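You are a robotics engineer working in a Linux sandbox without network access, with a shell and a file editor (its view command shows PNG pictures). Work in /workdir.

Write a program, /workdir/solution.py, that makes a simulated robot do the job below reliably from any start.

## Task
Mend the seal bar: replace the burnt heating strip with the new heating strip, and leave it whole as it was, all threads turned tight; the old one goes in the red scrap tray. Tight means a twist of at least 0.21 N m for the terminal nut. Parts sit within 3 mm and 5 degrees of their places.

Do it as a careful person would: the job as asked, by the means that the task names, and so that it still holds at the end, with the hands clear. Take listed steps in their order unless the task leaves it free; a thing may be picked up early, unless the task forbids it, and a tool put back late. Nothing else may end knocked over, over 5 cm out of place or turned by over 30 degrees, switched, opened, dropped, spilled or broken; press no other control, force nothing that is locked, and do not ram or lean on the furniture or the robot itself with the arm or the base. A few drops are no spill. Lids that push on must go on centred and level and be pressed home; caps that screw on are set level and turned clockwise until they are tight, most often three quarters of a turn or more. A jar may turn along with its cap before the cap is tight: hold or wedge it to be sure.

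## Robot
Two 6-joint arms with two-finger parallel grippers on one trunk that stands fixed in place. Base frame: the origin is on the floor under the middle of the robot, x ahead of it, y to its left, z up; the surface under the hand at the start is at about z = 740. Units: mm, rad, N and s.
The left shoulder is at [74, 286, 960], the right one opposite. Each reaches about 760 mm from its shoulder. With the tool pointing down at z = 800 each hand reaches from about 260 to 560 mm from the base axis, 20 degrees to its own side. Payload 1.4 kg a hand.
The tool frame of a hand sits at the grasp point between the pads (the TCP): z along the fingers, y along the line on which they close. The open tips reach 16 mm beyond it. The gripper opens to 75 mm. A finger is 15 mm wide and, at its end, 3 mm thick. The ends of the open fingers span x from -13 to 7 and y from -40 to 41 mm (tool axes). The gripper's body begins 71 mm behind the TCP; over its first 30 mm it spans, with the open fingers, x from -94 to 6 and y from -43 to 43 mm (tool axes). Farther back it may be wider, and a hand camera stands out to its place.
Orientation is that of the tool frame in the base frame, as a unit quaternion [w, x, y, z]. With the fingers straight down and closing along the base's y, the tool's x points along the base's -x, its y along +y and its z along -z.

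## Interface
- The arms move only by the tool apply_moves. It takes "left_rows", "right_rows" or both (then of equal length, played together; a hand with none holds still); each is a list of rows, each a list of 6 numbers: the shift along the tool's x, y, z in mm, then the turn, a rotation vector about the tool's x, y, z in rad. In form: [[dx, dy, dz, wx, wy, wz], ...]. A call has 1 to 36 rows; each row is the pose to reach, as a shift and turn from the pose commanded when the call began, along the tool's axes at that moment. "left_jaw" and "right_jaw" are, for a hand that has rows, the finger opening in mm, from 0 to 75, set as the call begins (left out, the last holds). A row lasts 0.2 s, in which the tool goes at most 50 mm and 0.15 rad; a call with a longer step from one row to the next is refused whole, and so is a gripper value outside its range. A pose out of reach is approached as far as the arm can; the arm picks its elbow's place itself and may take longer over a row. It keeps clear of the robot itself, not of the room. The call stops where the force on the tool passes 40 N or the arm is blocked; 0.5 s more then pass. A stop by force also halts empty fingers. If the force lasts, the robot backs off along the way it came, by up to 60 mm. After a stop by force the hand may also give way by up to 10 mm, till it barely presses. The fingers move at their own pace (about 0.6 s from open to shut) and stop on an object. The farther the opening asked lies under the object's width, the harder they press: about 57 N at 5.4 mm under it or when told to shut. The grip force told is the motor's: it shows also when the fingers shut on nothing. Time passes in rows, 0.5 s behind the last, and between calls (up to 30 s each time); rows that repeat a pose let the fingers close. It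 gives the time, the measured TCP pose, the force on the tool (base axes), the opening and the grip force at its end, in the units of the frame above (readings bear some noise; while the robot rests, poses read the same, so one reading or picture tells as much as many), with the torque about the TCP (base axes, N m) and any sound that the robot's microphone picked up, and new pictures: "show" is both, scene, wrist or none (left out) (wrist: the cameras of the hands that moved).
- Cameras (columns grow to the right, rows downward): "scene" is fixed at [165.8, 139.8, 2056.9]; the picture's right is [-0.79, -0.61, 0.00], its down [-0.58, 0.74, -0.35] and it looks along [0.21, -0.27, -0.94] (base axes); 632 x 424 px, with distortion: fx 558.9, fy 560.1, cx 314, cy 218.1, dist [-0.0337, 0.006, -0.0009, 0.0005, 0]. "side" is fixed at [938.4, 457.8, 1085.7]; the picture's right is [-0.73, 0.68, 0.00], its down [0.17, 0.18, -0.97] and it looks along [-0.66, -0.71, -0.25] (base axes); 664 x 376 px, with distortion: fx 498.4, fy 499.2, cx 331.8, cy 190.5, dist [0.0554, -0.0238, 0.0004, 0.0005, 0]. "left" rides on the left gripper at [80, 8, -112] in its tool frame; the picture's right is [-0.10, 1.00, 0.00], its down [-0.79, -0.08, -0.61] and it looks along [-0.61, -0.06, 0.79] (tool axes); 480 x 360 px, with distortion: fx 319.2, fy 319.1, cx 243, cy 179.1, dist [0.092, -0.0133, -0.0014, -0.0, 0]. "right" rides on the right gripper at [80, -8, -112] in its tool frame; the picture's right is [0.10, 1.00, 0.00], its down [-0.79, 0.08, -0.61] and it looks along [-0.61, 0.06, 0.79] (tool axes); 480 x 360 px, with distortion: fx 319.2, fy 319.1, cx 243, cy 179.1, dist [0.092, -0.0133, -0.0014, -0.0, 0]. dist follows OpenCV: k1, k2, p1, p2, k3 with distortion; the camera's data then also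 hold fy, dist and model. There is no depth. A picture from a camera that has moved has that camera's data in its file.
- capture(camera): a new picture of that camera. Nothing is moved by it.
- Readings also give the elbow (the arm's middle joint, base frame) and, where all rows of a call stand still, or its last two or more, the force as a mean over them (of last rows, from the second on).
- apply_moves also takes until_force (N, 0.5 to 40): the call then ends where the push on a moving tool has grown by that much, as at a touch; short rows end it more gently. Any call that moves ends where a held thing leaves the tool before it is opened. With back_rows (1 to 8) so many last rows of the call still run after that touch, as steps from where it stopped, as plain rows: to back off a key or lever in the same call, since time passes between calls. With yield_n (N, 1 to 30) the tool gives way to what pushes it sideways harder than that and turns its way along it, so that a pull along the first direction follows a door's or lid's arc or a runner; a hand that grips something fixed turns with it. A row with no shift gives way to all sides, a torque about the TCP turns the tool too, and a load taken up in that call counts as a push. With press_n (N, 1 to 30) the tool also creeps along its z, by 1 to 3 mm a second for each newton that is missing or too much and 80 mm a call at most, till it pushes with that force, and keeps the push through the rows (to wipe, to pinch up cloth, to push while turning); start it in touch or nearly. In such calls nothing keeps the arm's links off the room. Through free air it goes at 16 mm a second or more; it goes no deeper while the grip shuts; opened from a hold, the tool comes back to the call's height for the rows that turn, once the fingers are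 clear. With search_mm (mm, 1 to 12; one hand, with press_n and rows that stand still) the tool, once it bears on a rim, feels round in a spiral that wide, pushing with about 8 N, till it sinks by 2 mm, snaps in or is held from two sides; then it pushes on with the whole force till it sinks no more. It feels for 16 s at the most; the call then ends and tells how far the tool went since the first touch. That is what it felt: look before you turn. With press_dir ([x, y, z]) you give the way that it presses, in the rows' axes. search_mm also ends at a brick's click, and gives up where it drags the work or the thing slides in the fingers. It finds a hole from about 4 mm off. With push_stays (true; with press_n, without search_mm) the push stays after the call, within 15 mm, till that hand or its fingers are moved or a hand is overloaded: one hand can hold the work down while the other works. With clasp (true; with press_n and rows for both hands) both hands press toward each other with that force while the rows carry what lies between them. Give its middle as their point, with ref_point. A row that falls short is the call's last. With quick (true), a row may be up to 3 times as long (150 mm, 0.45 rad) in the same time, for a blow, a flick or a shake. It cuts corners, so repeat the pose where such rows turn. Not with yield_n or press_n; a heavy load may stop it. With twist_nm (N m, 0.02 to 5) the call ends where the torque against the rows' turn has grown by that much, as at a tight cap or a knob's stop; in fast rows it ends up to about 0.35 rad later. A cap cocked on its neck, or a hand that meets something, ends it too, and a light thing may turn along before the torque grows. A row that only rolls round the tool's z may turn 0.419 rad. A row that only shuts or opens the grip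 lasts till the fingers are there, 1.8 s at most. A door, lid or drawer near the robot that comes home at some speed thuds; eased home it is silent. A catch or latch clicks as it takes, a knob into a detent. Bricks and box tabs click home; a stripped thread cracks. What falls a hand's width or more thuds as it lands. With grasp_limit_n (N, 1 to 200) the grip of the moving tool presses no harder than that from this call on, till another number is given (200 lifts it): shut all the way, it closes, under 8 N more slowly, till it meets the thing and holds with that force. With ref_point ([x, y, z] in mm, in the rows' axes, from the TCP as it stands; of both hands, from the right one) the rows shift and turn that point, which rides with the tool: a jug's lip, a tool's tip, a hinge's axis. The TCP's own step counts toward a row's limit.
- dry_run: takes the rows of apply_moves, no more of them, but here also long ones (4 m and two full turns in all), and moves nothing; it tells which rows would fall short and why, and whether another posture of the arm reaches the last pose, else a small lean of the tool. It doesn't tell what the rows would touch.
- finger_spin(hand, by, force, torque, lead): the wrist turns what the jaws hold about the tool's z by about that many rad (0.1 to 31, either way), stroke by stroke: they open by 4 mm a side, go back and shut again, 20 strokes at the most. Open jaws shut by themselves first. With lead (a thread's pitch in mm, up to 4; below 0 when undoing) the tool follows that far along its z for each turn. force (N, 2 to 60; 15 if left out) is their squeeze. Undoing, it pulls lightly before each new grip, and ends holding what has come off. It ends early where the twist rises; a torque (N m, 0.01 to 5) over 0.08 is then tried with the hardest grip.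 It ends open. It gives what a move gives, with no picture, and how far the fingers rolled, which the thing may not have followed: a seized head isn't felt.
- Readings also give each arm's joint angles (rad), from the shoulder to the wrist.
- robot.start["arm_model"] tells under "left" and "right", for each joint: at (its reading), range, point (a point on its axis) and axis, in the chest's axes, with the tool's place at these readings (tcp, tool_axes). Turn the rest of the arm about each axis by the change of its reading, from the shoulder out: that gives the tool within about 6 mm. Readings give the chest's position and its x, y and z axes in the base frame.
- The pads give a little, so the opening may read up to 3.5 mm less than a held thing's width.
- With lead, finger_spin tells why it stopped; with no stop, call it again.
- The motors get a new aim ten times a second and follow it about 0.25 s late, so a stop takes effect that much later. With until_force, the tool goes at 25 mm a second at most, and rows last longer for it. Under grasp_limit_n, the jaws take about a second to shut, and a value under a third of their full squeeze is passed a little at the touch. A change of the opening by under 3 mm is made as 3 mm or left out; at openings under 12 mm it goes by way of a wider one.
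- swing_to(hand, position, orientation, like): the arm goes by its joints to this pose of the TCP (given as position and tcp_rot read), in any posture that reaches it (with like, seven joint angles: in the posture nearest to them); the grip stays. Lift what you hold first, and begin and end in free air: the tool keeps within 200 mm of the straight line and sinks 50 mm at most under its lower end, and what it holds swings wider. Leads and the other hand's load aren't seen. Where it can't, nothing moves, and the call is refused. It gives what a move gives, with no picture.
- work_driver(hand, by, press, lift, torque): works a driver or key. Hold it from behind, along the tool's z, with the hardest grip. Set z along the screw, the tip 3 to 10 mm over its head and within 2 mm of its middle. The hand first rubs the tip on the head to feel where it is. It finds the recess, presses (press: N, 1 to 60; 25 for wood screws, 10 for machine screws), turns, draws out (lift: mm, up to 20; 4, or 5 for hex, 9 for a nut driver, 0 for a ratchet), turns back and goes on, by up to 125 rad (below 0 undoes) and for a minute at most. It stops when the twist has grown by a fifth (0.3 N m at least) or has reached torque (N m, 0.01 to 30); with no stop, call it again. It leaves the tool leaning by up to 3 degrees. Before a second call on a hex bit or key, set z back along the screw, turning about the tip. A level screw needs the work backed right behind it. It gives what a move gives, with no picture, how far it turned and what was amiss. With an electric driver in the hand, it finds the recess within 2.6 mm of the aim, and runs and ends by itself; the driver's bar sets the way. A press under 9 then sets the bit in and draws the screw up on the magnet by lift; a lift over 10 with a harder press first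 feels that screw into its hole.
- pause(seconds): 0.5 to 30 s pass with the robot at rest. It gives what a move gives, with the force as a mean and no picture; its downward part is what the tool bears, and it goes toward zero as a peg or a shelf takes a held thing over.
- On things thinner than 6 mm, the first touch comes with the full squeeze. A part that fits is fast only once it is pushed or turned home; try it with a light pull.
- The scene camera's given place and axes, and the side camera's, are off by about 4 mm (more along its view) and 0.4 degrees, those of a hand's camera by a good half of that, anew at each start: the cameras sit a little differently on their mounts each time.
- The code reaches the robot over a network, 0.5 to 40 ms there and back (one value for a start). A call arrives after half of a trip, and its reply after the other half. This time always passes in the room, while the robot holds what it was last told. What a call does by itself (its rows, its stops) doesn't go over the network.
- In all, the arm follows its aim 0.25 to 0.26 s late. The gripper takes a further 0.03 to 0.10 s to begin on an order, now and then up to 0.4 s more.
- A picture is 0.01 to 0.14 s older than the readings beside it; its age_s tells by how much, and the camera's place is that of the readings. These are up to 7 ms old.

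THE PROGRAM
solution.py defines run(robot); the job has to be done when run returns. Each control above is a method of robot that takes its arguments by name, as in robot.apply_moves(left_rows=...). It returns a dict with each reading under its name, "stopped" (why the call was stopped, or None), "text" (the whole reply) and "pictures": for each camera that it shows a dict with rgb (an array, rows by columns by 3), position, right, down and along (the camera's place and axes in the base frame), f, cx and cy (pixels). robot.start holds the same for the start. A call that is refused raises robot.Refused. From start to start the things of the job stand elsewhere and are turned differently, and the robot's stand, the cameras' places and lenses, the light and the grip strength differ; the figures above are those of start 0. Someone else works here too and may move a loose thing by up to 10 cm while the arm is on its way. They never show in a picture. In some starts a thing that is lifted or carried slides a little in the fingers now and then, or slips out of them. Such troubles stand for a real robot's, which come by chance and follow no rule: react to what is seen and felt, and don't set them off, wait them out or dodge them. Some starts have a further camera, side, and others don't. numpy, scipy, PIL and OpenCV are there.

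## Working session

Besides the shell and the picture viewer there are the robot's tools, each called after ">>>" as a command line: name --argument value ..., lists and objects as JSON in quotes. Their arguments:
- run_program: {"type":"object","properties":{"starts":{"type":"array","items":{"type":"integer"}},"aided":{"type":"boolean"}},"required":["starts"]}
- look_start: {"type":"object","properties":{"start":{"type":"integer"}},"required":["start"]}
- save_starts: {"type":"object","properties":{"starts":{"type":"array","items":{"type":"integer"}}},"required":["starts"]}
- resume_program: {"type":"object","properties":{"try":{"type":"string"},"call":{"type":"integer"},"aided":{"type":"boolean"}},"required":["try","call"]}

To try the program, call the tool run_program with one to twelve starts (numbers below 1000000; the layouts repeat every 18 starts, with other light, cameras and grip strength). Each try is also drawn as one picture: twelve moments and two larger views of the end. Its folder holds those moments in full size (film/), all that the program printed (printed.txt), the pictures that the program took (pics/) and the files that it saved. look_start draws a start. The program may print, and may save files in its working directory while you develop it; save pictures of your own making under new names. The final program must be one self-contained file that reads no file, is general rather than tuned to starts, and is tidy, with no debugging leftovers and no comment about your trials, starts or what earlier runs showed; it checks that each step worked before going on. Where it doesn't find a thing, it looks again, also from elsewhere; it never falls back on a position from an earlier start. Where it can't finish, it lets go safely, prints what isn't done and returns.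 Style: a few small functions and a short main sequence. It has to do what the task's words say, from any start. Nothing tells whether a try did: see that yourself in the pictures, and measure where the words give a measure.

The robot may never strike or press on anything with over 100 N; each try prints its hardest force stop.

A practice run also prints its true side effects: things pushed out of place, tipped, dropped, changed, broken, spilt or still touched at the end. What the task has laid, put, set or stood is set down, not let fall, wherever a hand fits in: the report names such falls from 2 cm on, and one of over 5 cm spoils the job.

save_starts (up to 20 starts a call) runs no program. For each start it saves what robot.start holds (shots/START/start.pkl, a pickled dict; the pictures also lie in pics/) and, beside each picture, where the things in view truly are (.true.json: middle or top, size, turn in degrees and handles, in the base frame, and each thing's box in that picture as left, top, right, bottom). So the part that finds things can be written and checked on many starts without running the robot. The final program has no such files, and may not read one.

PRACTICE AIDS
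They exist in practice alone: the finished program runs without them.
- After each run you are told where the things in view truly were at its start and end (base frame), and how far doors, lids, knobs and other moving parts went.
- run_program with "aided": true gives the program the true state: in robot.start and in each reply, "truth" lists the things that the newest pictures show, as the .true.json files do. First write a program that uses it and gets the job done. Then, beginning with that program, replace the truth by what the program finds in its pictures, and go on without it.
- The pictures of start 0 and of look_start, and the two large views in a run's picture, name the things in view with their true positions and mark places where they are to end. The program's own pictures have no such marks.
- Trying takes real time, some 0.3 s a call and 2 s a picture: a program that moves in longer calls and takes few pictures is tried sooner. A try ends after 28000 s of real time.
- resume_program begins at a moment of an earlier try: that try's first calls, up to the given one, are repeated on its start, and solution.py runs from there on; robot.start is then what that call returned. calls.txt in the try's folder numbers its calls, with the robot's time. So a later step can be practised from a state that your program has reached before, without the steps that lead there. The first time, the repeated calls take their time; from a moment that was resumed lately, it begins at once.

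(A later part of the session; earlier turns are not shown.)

>>> run_program --starts '[415,422,425,428,419,437,424,426,420,429]' --aided true

```text
start 415: the program ran to its end; ended at 1186 s after 478 calls; force stops 0; side effects: none; picture: runs/052_start415/film.png
truly, at the start (base frame, mm): new heating strip middle [451.0, -179.0, 756.0], turned -130.0 degrees; non-stick cover middle [439.0, -64.0, 775.0], turned -135.0 degrees; end clamp middle [546.0, 42.0, 787.0], turned -135.0 degrees; end clamp middle [333.0, -171.0, 787.0], turned 45.0 degrees; terminal nut middle [551.0, 47.0, 802.0], turned -135.0 degrees; terminal nut middle [327.0, -176.0, 802.0], turned -135.0 degrees; burnt heating strip middle [439.0, -64.0, 778.0], turned -135.0 degrees; scrap top [342.0, 28.0, 744.0], turned -135.0 degrees; seal bar middle [439.0, -64.0, 775.0], turned -135.0 degrees; red scrap tray middle [342.0, 28.0, 752.0], turned -135.0 degrees; strip rest middle [470.0, -195.0, 747.0], turned -130.0 degrees; leaflet middle [641.0, -307.0, 873.0], turned -131.0 degrees; figure seven type block middle [175.0, -455.0, 761.0], turned -135.0 degrees; type tray middle [87.0, -402.0, 746.0], turned -135.0 degrees
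truly, at the end (base frame, mm): new heating strip middle [439.0, -65.0, 778.0], turned -135.0 degrees; non-stick cover middle [440.0, -65.0, 775.0], turned -135.0 degrees; end clamp middle [547.0, 41.0, 787.0], turned -135.0 degrees; end clamp middle [332.0, -172.0, 787.0], turned 45.0 degrees; terminal nut middle [551.0, 46.0, 802.0], turned 143.0 degrees; terminal nut middle [327.0, -176.0, 802.0], turned 148.0 degrees; burnt heating strip middle [345.0, 25.0, 746.0], turned -136.0 degrees; scrap top [342.0, 28.0, 744.0], turned -136.0 degrees; figure four type block middle [139.0, -490.0, 761.0], turned -135.0 degrees; figure seven type block middle [175.0, -455.0, 761.0], turned -135.0 degrees; type tray middle [87.0, -402.0, 746.0], turned -135.0 degrees; type holder middle [-98.0, -588.0, 761.0], turned -135.0 degrees; frame nut middle [-84.0, -390.0, 748.0], turned 45.0 degrees; clamp frame middle [4.0, -690.0, 750.0], turned -135.0 degrees; leaflet middle [145.0, -831.0, 873.0], turned -135.0 degrees; red scrap tray middle [342.0, 28.0, 752.0], turned -136.0 degrees

start 422: the program ran to its end; ended at 1262 s after 513 calls; force stops 0; side effects: none; picture: runs/052_start422/film.png
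truly, at the start (base frame, mm): new heating strip middle [470.0, -163.0, 756.0], turned -134.0 degrees; non-stick cover middle [439.0, -64.0, 775.0], turned -135.0 degrees; end clamp middle [546.0, 42.0, 787.0], turned -135.0 degrees; end clamp middle [333.0, -171.0, 787.0], turned 45.0 degrees; terminal nut middle [551.0, 47.0, 802.0], turned -135.0 degrees; terminal nut middle [327.0, -176.0, 802.0], turned -135.0 degrees; scrap top [409.0, 74.0, 744.0], turned -138.0 degrees; red scrap tray middle [409.0, 74.0, 752.0], turned -138.0 degrees; seal bar middle [439.0, -64.0, 775.0], turned -135.0 degrees; strip rest middle [488.0, -181.0, 747.0], turned -134.0 degrees; figure six type block middle [81.0, -361.0, 761.0], turned -135.0 degrees; figure eight type block middle [128.0, -408.0, 761.0], turned -135.0 degrees; dash type block middle [35.0, -315.0, 761.0], turned -135.0 degrees; figure seven type block middle [175.0, -455.0, 761.0], turned -135.0 degrees; type tray middle [87.0, -402.0, 746.0], turned -135.0 degrees; figure two type block middle [93.0, -443.0, 761.0], turned -135.0 degrees
truly, at the end (base frame, mm): new heating strip middle [440.0, -65.0, 778.0], turned -135.0 degrees; non-stick cover middle [438.0, -67.0, 775.0], turned -135.0 degrees; end clamp middle [546.0, 41.0, 787.0], turned -136.0 degrees; end clamp middle [333.0, -171.0, 787.0], turned 45.0 degrees; terminal nut middle [552.0, 47.0, 802.0], turned 128.0 degrees; terminal nut middle [327.0, -176.0, 802.0], turned 143.0 degrees; burnt heating strip middle [410.0, 71.0, 746.0], turned -137.0 degrees; scrap top [413.0, 70.0, 744.0], turned -137.0 degrees; figure two type block middle [93.0, -443.0, 761.0], turned -135.0 degrees; figure four type block middle [139.0, -490.0, 761.0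], turned -135.0 degrees; figure eight type block middle [128.0, -408.0, 761.0], turned -135.0 degrees; figure seven type block middle [175.0, -455.0, 761.0], turned -135.0 degrees; type tray middle [87.0, -402.0, 746.0], turned -135.0 degrees; figure six type block middle [81.0, -361.0, 761.0], turned -135.0 degrees; dash type block middle [35.0, -315.0, 761.0], turned -135.0 degrees; type holder middle [-98.0, -588.0, 761.0], turned -135.0 degrees
the end clamp does not go down

start 425: the program ran to its end; ended at 1322 s after 557 calls; force stops 1, the hardest at 40 N; side effects: none; picture: runs/052_start425/film.png
truly, at the start (base frame, mm): new heating strip middle [492.0, -128.0, 756.0], turned -137.0 degrees; non-stick cover middle [439.0, -64.0, 775.0], turned -135.0 degrees; end clamp middle [546.0, 42.0, 787.0], turned -135.0 degrees; end clamp middle [333.0, -171.0, 787.0], turned 45.0 degrees; terminal nut middle [551.0, 47.0, 802.0], turned -135.0 degrees; terminal nut middle [327.0, -176.0, 802.0], turned -135.0 degrees; scrap top [276.0, -32.0, 744.0], turned -132.0 degrees; seal bar middle [439.0, -64.0, 775.0], turned -135.0 degrees; red scrap tray middle [276.0, -32.0, 752.0], turned -132.0 degrees; strip rest middle [509.0, -146.0, 747.0], turned -137.0 degrees; leaflet middle [626.0, -280.0, 873.0], turned -133.0 degrees; figure eight type block middle [128.0, -408.0, 761.0], turned -135.0 degrees; figure six type block middle [81.0, -361.0, 761.0], turned -135.0 degrees; figure seven type block middle [175.0, -455.0, 761.0], turned -135.0 degrees; type tray middle [87.0, -402.0, 746.0], turned -135.0 degrees; figure two type block middle [93.0, -443.0, 761.0], turned -135.0 degrees
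truly, at the end (base frame, mm): new heating strip middle [439.0, -65.0, 778.0], turned -135.0 degrees; non-stick cover middle [440.0, -65.0, 775.0], turned -135.0 degrees; end clamp middle [546.0, 41.0, 787.0], turned -136.0 degrees; end clamp middle [333.0, -171.0, 787.0], turned 46.0 degrees; terminal nut middle [551.0, 47.0, 802.0], turned 166.0 degrees; terminal nut middle [327.0, -176.0, 802.0], turned 125.0 degrees; burnt heating strip middle [280.0, -31.0, 746.0], turned -131.0 degrees; scrap top [277.0, -34.0, 744.0], turned -131.0 degrees; figure four type block middle [139.0, -490.0, 761.0], turned -135.0 degrees; figure two type block middle [93.0, -443.0, 761.0], turned -135.0 degrees; figure seven type block middle [175.0, -455.0, 761.0], turned -135.0 degrees; figure eight type block middle [128.0, -408.0, 761.0], turned -135.0 degrees; slash type block middle [46.0, -397.0, 761.0], turned -135.0 degrees; type tray middle [87.0, -402.0, 746.0], turned -135.0 degrees; figure six type block middle [81.0, -361.0, 761.0], turned -135.0 degrees; type holder middle [-98.0, -588.0, 761.0], turned -135.0 degrees
stopped in row 4 (right hand): the force on the tool passed its limit at 40 N (the readings are from after the stop); the commanded pose is now the measured one
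stopped in row 5 (right hand): the held thing left the tool; the commanded pose is now the measured one
the clamp has turned under the nut

start 428: the program ran to its end; ended at 1224 s after 496 calls; force stops 0; side effects: none; picture: runs/052_start428/film.png
truly, at the start (base frame, mm): new heating strip middle [541.0, -97.0, 756.0], turned -142.0 degrees; non-stick cover middle [439.0, -64.0, 775.0], turned -135.0 degrees; end clamp middle [546.0, 42.0, 787.0], turned -135.0 degrees; end clamp middle [333.0, -171.0, 787.0], turned 45.0 degrees; terminal nut middle [551.0, 47.0, 802.0], turned -135.0 degrees; terminal nut middle [327.0, -176.0, 802.0], turned -135.0 degrees; scrap top [326.0, -19.0, 744.0], turned -140.0 degrees; red scrap tray middle [326.0, -19.0, 752.0], turned -140.0 degrees; seal bar middle [439.0, -64.0, 775.0], turned -135.0 degrees; strip rest middle [557.0, -117.0, 747.0], turned -142.0 degrees; figure eight type block middle [128.0, -408.0, 761.0], turned -135.0 degrees; leaflet middle [640.0, -315.0, 873.0], turned -131.0 degrees; figure seven type block middle [175.0, -455.0, 761.0], turned -135.0 degrees; type tray middle [87.0, -402.0, 746.0], turned -135.0 degrees; figure four type block middle [139.0, -490.0, 761.0], turned -135.0 degrees
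truly, at the end (base frame, mm): new heating strip middle [440.0, -65.0, 778.0], turned -135.0 degrees; non-stick cover middle [440.0, -65.0, 775.0], turned -135.0 degrees; end clamp middle [547.0, 41.0, 787.0], turned -135.0 degrees; end clamp middle [331.0, -171.0, 787.0], turned 46.0 degrees; terminal nut middle [551.0, 47.0, 802.0], turned 166.0 degrees; terminal nut middle [327.0, -176.0, 802.0], turned 145.0 degrees; burnt heating strip middle [328.0, -16.0, 746.0], turned -142.0 degrees; scrap top [323.0, -16.0, 744.0], turned -141.0 degrees; figure four type block middle [139.0, -490.0, 761.0], turned -135.0 degrees; figure eight type block middle [128.0, -408.0, 761.0], turned -135.0 degrees; figure seven type block middle [175.0, -455.0, 761.0], turned -135.0 degrees; type tray middle [87.0, -402.0, 746.0], turned -135.0 degrees; type holder middle [-98.0, -588.0, 761.0], turned -135.0 degrees; clamp frame middle [4.0, -690.0, 750.0], turned -135.0 degrees; leaflet middle [145.0, -831.0, 873.0], turned -135.0 degrees; red scrap tray middle [323.0, -16.0, 752.0], turned -141.0 degrees
the clamp has turned under the nut

start 419: the program ran to its end; ended at 827 s after 346 calls; force stops 0; side effects: none; picture: runs/052_start419/film.png
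truly, at the start (base frame, mm): new heating strip middle [436.0, 104.0, 756.0], turned -92.0 degrees; non-stick cover middle [356.0, 115.0, 775.0], turned -90.0 degrees; end clamp middle [356.0, 265.0, 787.0], turned -90.0 degrees; end clamp middle [356.0, -35.0, 787.0], turned 90.0 degrees; terminal nut middle [356.0, 273.0, 802.0], turned -90.0 degrees; terminal nut middle [356.0, -43.0, 802.0], turned -90.0 degrees; burnt heating strip middle [356.0, 115.0, 778.0], turned -90.0 degrees; scrap top [238.0, -4.0, 744.0], turned -79.0 degrees; red scrap tray middle [238.0, -4.0, 752.0], turned -79.0 degrees; seal bar middle [356.0, 115.0, 775.0], turned -90.0 degrees; strip rest middle [461.0, 104.0, 747.0], turned -92.0 degrees; dash type block middle [247.0, -348.0, 761.0], turned -90.0 degrees; figure six type block middle [313.0, -348.0, 761.0], turned -90.0 degrees; figure eight type block middle [379.0, -348.0, 761.0], turned -90.0 degrees; leaflet middle [659.0, 156.0, 873.0], turned -89.0 degrees; type tray middle [346.0, -373.0, 746.0], turned -90.0 degrees
truly, at the end (base frame, mm): new heating strip middle [357.0, 114.0, 778.0], turned -90.0 degrees; non-stick cover middle [358.0, 115.0, 775.0], turned -90.0 degrees; end clamp middle [192.0, 271.0, 747.0], turned -32.0 degrees; end clamp middle [357.0, -37.0, 787.0], turned 90.0 degrees; terminal nut middle [360.0, -137.0, 748.0], turned -154.0 degrees; terminal nut middle [420.0, -109.0, 748.0], turned -150.0 degrees; burnt heating strip middle [239.0, -2.0, 746.0], turned -79.0 degrees; scrap top [239.0, -3.0, 744.0], turned -79.0 degrees; seal bar middle [357.0, 114.0, 775.0], turned -90.0 degrees; red scrap tray middle [239.0, -3.0, 752.0], turned -79.0 degrees; strip rest middle [461.0, 104.0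, 747.0], turned -92.0 degrees; leaflet middle [659.0, 156.0, 873.0], turned -89.0 degrees
the end clamp is not seen at its place
the end clamp is not seen at its place
neither arm can move the end clamp
neither arm can move the end clamp
neither arm can move the end clamp
neither arm can move the end clamp
neither arm can move the end clamp
neither arm can move the end clamp
FAILED Mishap('giving up after 8 attempts')

start 437: the program ran to its end; ended at 1226 s after 488 calls; force stops 0; side effects: none; picture: runs/052_start437/film.png
truly, at the start (base frame, mm): new heating strip middle [436.0, 105.0, 756.0], turned -92.0 degrees; non-stick cover middle [356.0, 115.0, 775.0], turned -90.0 degrees; end clamp middle [356.0, 266.0, 787.0], turned -90.0 degrees; end clamp middle [356.0, -35.0, 787.0], turned 90.0 degrees; terminal nut middle [356.0, 273.0, 802.0], turned -90.0 degrees; terminal nut middle [356.0, -43.0, 802.0], turned -90.0 degrees; scrap top [238.0, -4.0, 744.0], turned -79.0 degrees; red scrap tray middle [238.0, -4.0, 752.0], turned -79.0 degrees; seal bar middle [356.0, 115.0, 775.0], turned -90.0 degrees; strip rest middle [461.0, 104.0, 747.0], turned -92.0 degrees; leaflet middle [659.0, 156.0, 873.0], turned -89.0 degrees; dash type block middle [247.0, -348.0, 761.0], turned -90.0 degrees; figure six type block middle [313.0, -348.0, 761.0], turned -90.0 degrees; figure eight type block middle [379.0, -348.0, 761.0], turned -90.0 degrees; type tray middle [346.0, -373.0, 746.0], turned -90.0 degrees; figure seven type block middle [445.0, -348.0, 761.0], turned -90.0 degrees
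truly, at the end (base frame, mm): new heating strip middle [357.0, 115.0, 778.0], turned -90.0 degrees; non-stick cover middle [357.0, 115.0, 775.0], turned -90.0 degrees; end clamp middle [357.0, 267.0, 787.0], turned -90.0 degrees; end clamp middle [356.0, -36.0, 787.0], turned 89.0 degrees; terminal nut middle [356.0, 273.0, 802.0], turned -160.0 degrees; terminal nut middle [356.0, -43.0, 802.0], turned -154.0 degrees; burnt heating strip middle [240.0, -2.0, 746.0], turned -79.0 degrees; scrap top [242.0, -3.0, 744.0], turned -78.0 degrees; frame nut middle [216.0, -485.0, 748.0], turned 90.0 degrees; slash type block middle [247.0, -398.0, 761.0], turned -90.0 degrees; dash type block middle [247.0, -348.0, 761.0], turned -90.0 degrees; seal bar middle [356.0, 115.0, 775.0], turned -90.0 degrees; slash type block middle [313.0, -398.0, 761.0], turned -90.0 degrees; figure six type block middle [313.0, -348.0, 761.0], turned -90.0 degrees; type tray middle [346.0, -373.0, 746.0], turned -90.0 degrees; type holder middle [346.0, -635.0, 761.0], turned -90.0 degrees
the cover leaves no room for a clamp

start 424: the program ran to its end; ended at 1189 s after 472 calls; force stops 0; side effects: none; picture: runs/052_start424/film.png
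truly, at the start (base frame, mm): new heating strip middle [484.0, 62.0, 756.0], turned -90.0 degrees; non-stick cover middle [406.0, -35.0, 775.0], turned -90.0 degrees; end clamp middle [406.0, 116.0, 787.0], turned -90.0 degrees; end clamp middle [406.0, -185.0, 787.0], turned 90.0 degrees; terminal nut middle [406.0, 123.0, 802.0], turned -90.0 degrees; terminal nut middle [406.0, -193.0, 802.0], turned -90.0 degrees; scrap top [296.0, -75.0, 744.0], turned -90.0 degrees; red scrap tray middle [296.0, -75.0, 752.0], turned -90.0 degrees; seal bar middle [406.0, -35.0, 775.0], turned -90.0 degrees; strip rest middle [509.0, 61.0, 747.0], turned -90.0 degrees; dash type block middle [297.0, -498.0, 761.0], turned -90.0 degrees; figure six type block middle [363.0, -498.0, 761.0], turned -90.0 degrees; figure eight type block middle [429.0, -498.0, 761.0], turned -90.0 degrees; leaflet middle [721.0, -131.0, 873.0], turned -95.0 degrees
truly, at the end (base frame, mm): new heating strip middle [406.0, -35.0, 778.0], turned -90.0 degrees; non-stick cover middle [406.0, -35.0, 775.0], turned -90.0 degrees; end clamp middle [407.0, 117.0, 787.0], turned -90.0 degrees; end clamp middle [406.0, -186.0, 787.0], turned 88.0 degrees; terminal nut middle [406.0, 124.0, 802.0], turned -165.0 degrees; terminal nut middle [406.0, -192.0, 802.0], turned -166.0 degrees; burnt heating strip middle [296.0, -75.0, 746.0], turned -90.0 degrees; scrap top [296.0, -75.0, 744.0], turned -90.0 degrees; dash type block middle [297.0, -498.0, 761.0], turned -90.0 degrees; slash type block middle [297.0, -548.0, 761.0], turned -90.0 degrees; frame nut middle [266.0, -635.0, 748.0], turned 90.0 degrees; figure six type block middle [363.0, -498.0, 761.0], turned -90.0 degrees; slash type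 block middle [363.0, -548.0, 761.0], turned -90.0 degrees; type tray middle [396.0, -523.0, 746.0], turned -90.0 degrees; figure eight type block middle [429.0, -498.0, 761.0], turned -90.0 degrees; figure two type block middle [429.0, -548.0, 761.0], turned -90.0 degrees

start 426: the program ran to its end; ended at 1200 s after 461 calls; force stops 0; side effects: none; picture: runs/052_start426/film.png
truly, at the start (base frame, mm): new heating strip middle [603.0, 47.0, 756.0], turned -78.0 degrees; non-stick cover middle [506.0, -35.0, 775.0], turned -90.0 degrees; end clamp middle [506.0, 116.0, 787.0], turned -90.0 degrees; end clamp middle [506.0, -185.0, 787.0], turned 90.0 degrees; terminal nut middle [506.0, 123.0, 802.0], turned -90.0 degrees; terminal nut middle [506.0, -193.0, 802.0], turned -90.0 degrees; burnt heating strip middle [506.0, -35.0, 778.0], turned -90.0 degrees; scrap top [370.0, -81.0, 744.0], turned -90.0 degrees; red scrap tray middle [370.0, -81.0, 752.0], turned -90.0 degrees; seal bar middle [506.0, -35.0, 775.0], turned -90.0 degrees; strip rest middle [628.0, 52.0, 747.0], turned -78.0 degrees; dash type block middle [397.0, -498.0, 761.0], turned -90.0 degrees; figure six type block middle [463.0, -498.0, 761.0], turned -90.0 degrees
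truly, at the end (base frame, mm): new heating strip middle [506.0, -34.0, 778.0], turned -90.0 degrees; non-stick cover middle [506.0, -35.0, 775.0], turned -90.0 degrees; end clamp middle [507.0, 117.0, 787.0], turned -91.0 degrees; end clamp middle [505.0, -186.0, 787.0], turned 91.0 degrees; terminal nut middle [506.0, 123.0, 802.0], turned -147.0 degrees; terminal nut middle [506.0, -193.0, 802.0], turned 74.0 degrees; burnt heating strip middle [374.0, -83.0, 746.0], turned -91.0 degrees; scrap top [371.0, -84.0, 744.0], turned -90.0 degrees; dash type block middle [397.0, -498.0, 761.0], turned -90.0 degrees; slash type block middle [397.0, -548.0, 761.0], turned -90.0 degrees; frame nut middle [366.0, -635.0, 748.0], turned 90.0 degrees; figure six type block middle [463.0, -498.0, 761.0], turned -90.0 degrees

start 420: the program ran to its end; ended at 1209 s after 522 calls; force stops 0; side effects: none; picture: runs/052_start420/film.png
truly, at the start (base frame, mm): new heating strip middle [537.0, -245.0, 756.0], turned -132.0 degrees; non-stick cover middle [510.0, -135.0, 775.0], turned -135.0 degrees; end clamp middle [616.0, -29.0, 787.0], turned -135.0 degrees; end clamp middle [403.0, -242.0, 787.0], turned 45.0 degrees; terminal nut middle [622.0, -23.0, 802.0], turned -135.0 degrees; terminal nut middle [398.0, -247.0, 802.0], turned -135.0 degrees; scrap top [457.0, 7.0, 744.0], turned -137.0 degrees; figure seven type block middle [245.0, -525.0, 761.0], turned -135.0 degrees; figure eight type block middle [199.0, -479.0, 761.0], turned -135.0 degrees; figure four type block middle [210.0, -561.0, 761.0], turned -135.0 degrees; figure two type block middle [163.0, -514.0, 761.0], turned -135.0 degrees; type tray middle [158.0,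 -473.0, 746.0], turned -135.0 degrees; slash type block middle [117.0, -467.0, 761.0], turned -135.0 degrees; leaflet middle [215.0, -901.0, 873.0], turned -135.0 degrees
truly, at the end (base frame, mm): new heating strip middle [510.0, -135.0, 778.0], turned -135.0 degrees; non-stick cover middle [511.0, -134.0, 775.0], turned -135.0 degrees; end clamp middle [618.0, -29.0, 787.0], turned -136.0 degrees; end clamp middle [403.0, -241.0, 787.0], turned 44.0 degrees; terminal nut middle [622.0, -24.0, 802.0], turned 40.0 degrees; terminal nut middle [398.0, -246.0, 802.0], turned 165.0 degrees; burnt heating strip middle [454.0, 3.0, 746.0], turned -136.0 degrees; scrap top [457.0, 7.0, 744.0], turned -137.0 degrees; slash type block middle [117.0, -467.0, 761.0], turned -135.0 degrees; figure two type block middle [163.0, -514.0, 761.0], turned -135.0 degrees; figure eight type block middle [199.0, -479.0, 761.0], turned -135.0 degrees; type tray middle [158.0, -473.0, 746.0], turned -135.0 degrees; figure four type block middle [210.0, -561.0, 761.0], turned -135.0 degrees; figure seven type block middle [245.0, -525.0, 761.0], turned -135.0 degrees; type holder middle [-28.0, -658.0, 761.0], turned -135.0 degrees; clamp frame middle [75.0, -761.0, 750.0], turned -135.0 degrees
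the terminal nut is not seen at its place

start 429: the program ran to its end; ended at 1228 s after 518 calls; force stops 0; side effects: none; picture: runs/052_start429/film.png
truly, at the start (base frame, mm): new heating strip middle [596.0, -240.0, 756.0], turned -127.0 degrees; non-stick cover middle [474.0, -170.0, 775.0], turned -135.0 degrees; end clamp middle [581.0, -64.0, 787.0], turned -135.0 degrees; end clamp middle [368.0, -277.0, 787.0], turned 45.0 degrees; terminal nut middle [586.0, -59.0, 802.0], turned -135.0 degrees; terminal nut middle [363.0, -282.0, 802.0], turned -135.0 degrees; scrap top [456.0, 0.0, 744.0], turned -130.0 degrees; seal bar middle [474.0, -170.0, 775.0], turned -135.0 degrees; red scrap tray middle [456.0, 0.0, 752.0], turned -130.0 degrees; strip rest middle [616.0, -255.0, 747.0], turned -127.0 degrees; figure eight type block middle [163.0, -514.0, 761.0], turned -135.0 degrees; figure seven type block middle [210.0, -561.0, 761.0], turned -135.0 degrees; type tray middle [122.0, -508.0, 746.0], turned -135.0 degrees; slash type block middle [81.0, -503.0, 761.0], turned -135.0 degrees; leaflet middle [731.0, -411.0, 873.0], turned -134.0 degrees; figure two type block middle [128.0, -549.0, 761.0], turned -135.0 degrees
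truly, at the end (base frame, mm): new heating strip middle [474.0, -171.0, 778.0], turned -135.0 degrees; non-stick cover middle [474.0, -172.0, 775.0], turned -135.0 degrees; end clamp middle [580.0, -65.0, 787.0], turned -137.0 degrees; end clamp middle [368.0, -277.0, 787.0], turned 45.0 degrees; terminal nut middle [586.0, -59.0, 802.0], turned 17.0 degrees; terminal nut middle [362.0, -282.0, 802.0], turned 168.0 degrees; burnt heating strip middle [457.0, -2.0, 746.0], turned -130.0 degrees; scrap top [456.0, 0.0, 744.0], turned -130.0 degrees; slash type block middle [81.0, -503.0, 761.0], turned -135.0 degrees; figure six type block middle [117.0, -467.0, 761.0], turned -135.0 degrees; figure two type block middle [128.0, -549.0, 761.0], turned -135.0 degrees; figure eight type block middle [163.0, -514.0, 761.0], turned -135.0 degrees; type tray middle [122.0, -508.0, 746.0], turned -135.0 degrees; figure four type block middle [175.0, -596.0, 761.0], turned -135.0 degrees; figure seven type block middle [210.0, -561.0, 761.0], turned -135.0 degrees; frame nut middle [-49.0, -496.0, 748.0], turned 45.0 degrees
the clamp has turned under the nut
```

```bash
cd /workdir; ls runs | tail -15; for s in 419 422 425; do echo == $s; awk '/^STEP/{k=$2} /MISHAP/{print k,$0}' runs/052_start$s/dbg.txt | cut -c1-200; done; cat dev/brief.sh
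```

```text
049_start394
050_start0
051_start0
052_start415
052_start419
052_start420
052_start422
052_start424
052_start425
052_start426
052_start428
052_start429
052_start437
c1
replay
== 419
10   MISHAP 303 the end clamp is not seen at its place pin<look<approach
10   MISHAP 330 the end clamp is not seen at its place pin<look<let_go
10   MISHAP 341 neither arm can move the end clamp plan<cost<refit<persist
10   MISHAP 341 neither arm can move the end clamp plan<cost<refit<persist
10   MISHAP 341 neither arm can move the end clamp plan<transfer<refit<persist
10   MISHAP 342 neither arm can move the end clamp plan<cost<refit<persist
10   MISHAP 342 neither arm can move the end clamp plan<cost<refit<persist
10   MISHAP 342 neither arm can move the end clamp plan<transfer<refit<persist
10   MISHAP 343 neither arm can move the end clamp plan<cost<refit<persist
10   MISHAP 343 neither arm can move the end clamp plan<cost<refit<persist
10   MISHAP 343 neither arm can move the end clamp plan<transfer<refit<persist
10   MISHAP 344 neither arm can move the end clamp plan<cost<refit<persist
10   MISHAP 344 neither arm can move the end clamp plan<cost<refit<persist
10   MISHAP 344 neither arm can move the end clamp plan<transfer<refit<persist
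10   MISHAP 345 neither arm can move the end clamp plan<cost<refit<persist
10   MISHAP 345 neither arm can move the end clamp plan<cost<refit<persist
10   MISHAP 345 neither arm can move the end clamp plan<transfer<refit<persist
10   MISHAP 346 neither arm can move the end clamp plan<cost<refit<persist
10   MISHAP 346 neither arm can move the end clamp plan<cost<refit<persist
10   MISHAP 346 neither arm can move the end clamp plan<transfer<refit<persist
10   MISHAP 346 giving up after 8 attempts persist
== 422
10   MISHAP 320 the end clamp does not go down descend<thread<transfer<refit<persist
== 425
3   MISHAP 152 stopped in row 4 (right hand): the force on the tool passed its limit at 40 N (the readings are from after the stop); the commanded pose is now the measured one move<put<transfer<park<p
13   MISHAP 428 stopped in row 5 (right hand): the held thing left the tool; the commanded pose is now the measured one move<rise<take
14   MISHAP 508 the clamp has turned under the nut tighten<persist
#!/bin/bash
# brief.sh RUN from_call to_call [width]
awk -v a=$2 -v b=$3 '{for(i=2;i<=2;i++) if($i~/^[0-9]+$/ && $1!="STEP") n=$i} n>=a&&n<=b' /workdir/runs/$1/dbg.txt | grep -v -E '^  (!!|truth)' | sed -E -e 's/ \| jig [0-9./]+ arm\(([^|]*)\|[^)]*\)/ J(\1)/; s/ \| seal bar [^|]*//; s/; the commanded pose is now the measured one//; s/\(the readings are from after the stop\)//' -e "s/\('[a-z -]+', /(/g; s/\.0([],)])/\1/g; s/, /,/g; s/ +/ /g" | cut -c1-${4:-200}
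```

```bash
cd /workdir; sed -n 1,210p dev/main.py
```

```text
"""Replaces the burnt heating strip of a seal bar.

Every part is known as a small solid model. The scene camera finds the parts roughly. The hand cameras then lay the
models' outlines on their pictures, which tells where a part is, how it sits in the fingers and how far the arm's own
readings are off. Poses are 4 x 4 matrices; lengths are in mm and angles in rad.
"""
from contextlib import suppress
from copy import copy
from itertools import chain, product

import cv2
import numpy as np
from numpy.linalg import inv, norm
from scipy.linalg import block_diag
from scipy.ndimage import distance_transform_edt, label
from scipy.spatial import ConvexHull
from scipy.spatial.transform import Rotation

TABLE = 740.0       # height of the bench
STUD = 158.0        # the two studs stand this far from the middle of the bar
STUD_TOP = 65.0     # heights over the bench: the top of a stud,
SHANK = 54.0        # the shoulder under its thread
CARRY = 90.0        # and the level at which things are carried
CELL = 3.0          # grain of the map of the bench
MAP = np.mgrid[60:820:CELL, -640:500:CELL].transpose(1, 2, 0)
LEANS = np.radians([0, 12, 22, 30, 38, 45])    # of the hand at work,
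TILTS = np.radians(np.linspace(-30, 48, 6))    # and when it turns a fallen part over
NUT_TURNS = 6.0     # turns between a tight nut and a free one, at 1 mm a turn
BESIDE = 5.5        # a part that sinks farther than this from a stud has missed it
FAINT = 0.2         # share of its outline by which a part counts as glimpsed,
SEEN = 0.33         # as seen
CLEAR = 0.47        # and as seen clearly
TIGHT = 0.38        # twist (N m) to be read at a tight nut, with the friction of the wrist,
AMPLE = 0.46        # and the one at which to stop at once
ATTEMPTS = 8
BEAM = (185, 455, 880)    # the beam that bears the arms, with some room round it, ends at this x, y and z
DOWN = np.diag([-1.0, 1, -1, 1])    # the tool, pointing down
TAPS = [0.85 * k ** 0.5 * np.array([np.cos(2.4 * k), np.sin(2.4 * k)]) for k in range(28)]    # where to feel for a stud


class Mishap(Exception):
    """A step did not work out."""


# ---------------------------------------------------------------- poses

def pose(p=(0, 0, 0), turn=(0, 0, 0)):
    T = np.eye(4)
    T[:3, :3] = turn if np.shape(turn) == (3, 3) else Rotation.from_rotvec(turn).as_matrix()
    T[:3, 3] = p
    return T


def flat(x=0.0, y=0.0, z=0.0, yaw=0.0):
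    c, s = np.cos(yaw), np.sin(yaw)
    return np.array([[c, -s, 0, x], [s, c, 0, y], [0, 0, 1, z], [0, 0, 0, 1.0]])


def pinch(p, heading=0.0, lean=0.0):
    """The tool pose with the fingertips at p, pointing down and leaning so that they point towards the heading."""
    return flat(*p, heading) @ pose(turn=(0, np.pi - lean, 0)) @ flat(1.2 - 6.1 * lean, 0, -14.7)


def gap(A, B):
    """The shift and turn that lead from pose B to pose A."""
    return np.r_[A[:3, 3] - B[:3, 3], Rotation.from_matrix(A[:3, :3] @ B[:3, :3].T).as_rotvec()]


def nudge(T, v):
    return pose(T[:3, 3] + v[:3], Rotation.from_rotvec(v[3:]).as_matrix() @ T[:3, :3])


def heading_of(T):
    return np.arctan2(T[1, 0], T[0, 0])


def up(T, height):
    return flat(z=height) @ T


def carry(T, points):
    return np.asarray(points, float) @ T[:3, :3].T + T[:3, 3]


def unit(v):
    return v / (norm(v, axis=-1, keepdims=True) + 1e-12)


def dot(a, b):
    return (a * b).sum(-1)


def levered(v):
    """Maps a small motion about one point to the same motion about the point v away."""
    return np.block([[np.eye(3), np.cross(np.eye(3), v).T], [np.zeros((3, 3)), np.eye(3)]])


def cell_of(p):
    return tuple(np.clip(np.rint((p[:2] - MAP[0, 0]) / CELL), 0, np.array(MAP.shape[:2]) - 1).astype(int))


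def leeway(*sigma):
    """The covariance of a pose, from three deviations in mm and three in degrees."""
    return np.diag(np.square(np.multiply(sigma, [1, 1, 1, *[np.pi / 180] * 3]))) + 1e-12 * np.eye(6)


def loose(mm, degrees):
    return leeway(mm, mm, 0.1, 0, 0, degrees)


# ---------------------------------------------------------------- models

GREEN, STEEL, BRASS, BLACK = (105, 135, 115), (150, 150, 150), (140, 105, 25), (35, 36, 38)
TAN, MICA, BURNT, BROWN, RED = (145, 105, 62), (170, 155, 120), (70, 50, 42), (62, 36, 28), (130, 35, 35)
PLATE = (151, 151, 151)
FLANKS = {BRASS: (90, 85, 25), PLATE: GREEN}    # upright faces of metal mirror the bench


def tone(colour):
    return np.log(np.add(colour, 20.0))


class Solid:
    """A convex body, with points along its edges (place, step to the next one, normals of both faces)."""

    def __init__(self, corners, colour, spacing=3.0):
        hull = ConvexHull(corners)
        self.corners, self.planes = hull.points[hull.vertices], np.unique(hull.equations.round(6), axis=0)
        self.tones = tone(np.where(np.abs(self.planes[:, 2:3]) > 0.5, colour, FLANKS.get(colour, colour)))
        rows = []
        for (i, k), j in np.ndenumerate(hull.neighbors):
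            n1, n2 = hull.equations[[i, j], :3]
            if spacing and i < j and n1 @ n2 < 0.9999:
                a, b = hull.points[np.delete(hull.simplices[i], k)]
                count = int(norm(b - a) / spacing) + 1
                rows += [[a + (b - a) * (s + 0.5) / count, (b - a) / count, n1, n2] for s in range(count)]
        self.edges = np.reshape(rows, (-1, 4, 3))


def box(x, y, z, colour, spacing=3.0):
    return Solid([(a, b, c) for a in x for b in y for c in z], colour, spacing)


def disc(x, radius, z, colour):
    turns = np.linspace(0, 2 * np.pi, 32 if radius > 6 else 16, endpoint=False)
    return Solid([(x + radius * np.cos(a), radius * np.sin(a), c) for a in turns for c in z], colour, 2.0)


def finger(side):
    """Only the tip has edges to be looked for; the rest just hides things."""
    cuts = [(14.7, -7, 0, 2.7), (-8, -26.4, 0.3, 6.7), (-45, -64, 0.3, 21), (-70, -94, -2, 30)]
    rings = [[(x, side * y, z) for x in (4.6, back) for y in (inner, outer)] for z, back, inner, outer in cuts]
    return [Solid(rings[k] + rings[k + 1], BLACK, 0 if k else 1.5) for k in range(3)]


ENDS = (1, -1)
YAWS = [flat(yaw=k * np.pi / 9) for k in range(18)]
FINGERS = {side: finger(side) for side in ENDS}
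PALM = [box((-94, 6), (-70, 70), (-100, -60), BLACK, 0)]
STAND = [box((-82, 160), (-430, 430), (793, 858), BLACK, 0)]
JIG = [box((-189.7, 189.7), (-33.5, 33.5), (0, 4), PLATE, 5)] + [
    box(np.multiply(a, x), np.multiply(b, y), (4, 18.7), STEEL)
    for a in ENDS for b in ENDS for x, y in (((161.5, 179), (19.5, 25.1)), ((179, 184.2), (2.5, 25.1)))]
BAR = [box((-175, 175), (-15.8, 15.8), (4, 26), STEEL, 4), box((-148, 148), (-3.5, 3.5), (26, 36), BROWN, 4)] + [
    disc(a * STUD, *rest) for a in ENDS
    for rest in ((10, (26, 36), BROWN), (2.95, (36, STUD_TOP), STEEL))]
EYELETS = [disc(a * STUD, 11, (0.5, 3.6), BRASS) for a in ENDS]
NEW_STRIP, OLD_STRIP = ([box((-148.5, 148.5), (-7, 7), (0, 4), colour, 4)] + EYELETS for colour in (MICA, BURNT))
COVER = [box((-144, 144), (-10.9, 10.9), (13, 16), TAN)] + [box((-144, 144), (a * 8, a * 10.9), (0, 13), TAN) for a in ENDS]
CLAMP = [box((-13, 13), (-13, 13), (0, 14), BLACK, 2), box((13, 26), (-13, 13), (3.5, 14), BLACK, 2),
         disc(0, 3.7, (-0.02, 14.02), (8, 8, 8))]
NUT = [disc(0, 14.04, (5, 16), BRASS), disc(0, 7, (0, 5), BRASS), disc(0, 3.4, (-0.02, 16.02), (55, 52, 20))]
REST = [box((-102, 102), (-13, 13), (0, 3), PLATE, 5)] + [box((a * 102, a * 118), (-50, 50), (0, 14), PLATE) for a in ENDS]
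TRAY = [box((-186, 186), (-39, 39), (0, 4), RED, 0)] + [    # only the outside of its rim shows as an edge
    box(np.multiply(a, x), np.multiply(a, y), z, RED, spacing) for a in ENDS for x, y, z, spacing in (
        ((-186, 186), (35, 41.5), (0, 24), 0), ((-176, 176), (41, 41.8), (22, 24), 5),
        ((183, 189), (-38, 38), (0, 24), 0), ((188.5, 189.3), (-28, 28), (22, 24), 3))]


class Part:
    """A thing and its place. `turns` are the yaws at which it looks the same, `falls` the other ways in which it can
    lie, `span` its length and width between the fingers, `grips` the points and headings at which the fingertips may
    hold it, `spare` more of these that only serve off the bar, `core` the point by which it is turned over, `seat` its
    place on the bar, `rims` the levels at which it may catch on the way there and `tail` the distance to the end of a
    long part."""

    def __init__(self, name, solids, place=None, turns=2, falls=(), span=(0, 0), grips=(), spare=(), core=(0, 0, 0),
                 seat=np.eye(4), rims=(), tail=0.0):
        self.name, self.solids, self.place = name, solids, place
        self.span, self.grips, self.spare, self.core, self.seat, self.tail = span, grips, spare, core, seat, tail
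        self.rims = np.subtract(rims, seat[2, 3])
        self.turns = [flat(yaw=2 * np.pi * k / turns) for k in range(turns)]
        self.rests = [pose(turn=np.radians((roll, pitch, 0))) for roll, pitch in ((0, 0), *falls)]
        self.lay = self.refuge = None     # where it last lay, and where it can be set down
        self.lost = self.astray = False   # whether it has to be found anew, and whether it may lie askew on something
        self.undone = 0.0                 # the turns by which it is unscrewed

    def at(self, place):
        twin = copy(self)
        twin.place = place
        return twin

    def moved(self, motion):
        return self.at(motion @ self.place)

    def corners(self):
        return carry(self.place, np.concatenate([solid.corners for solid in self.solids]))

    def width(self, grip):
        return norm(self.span * grip[:2, 1])
```

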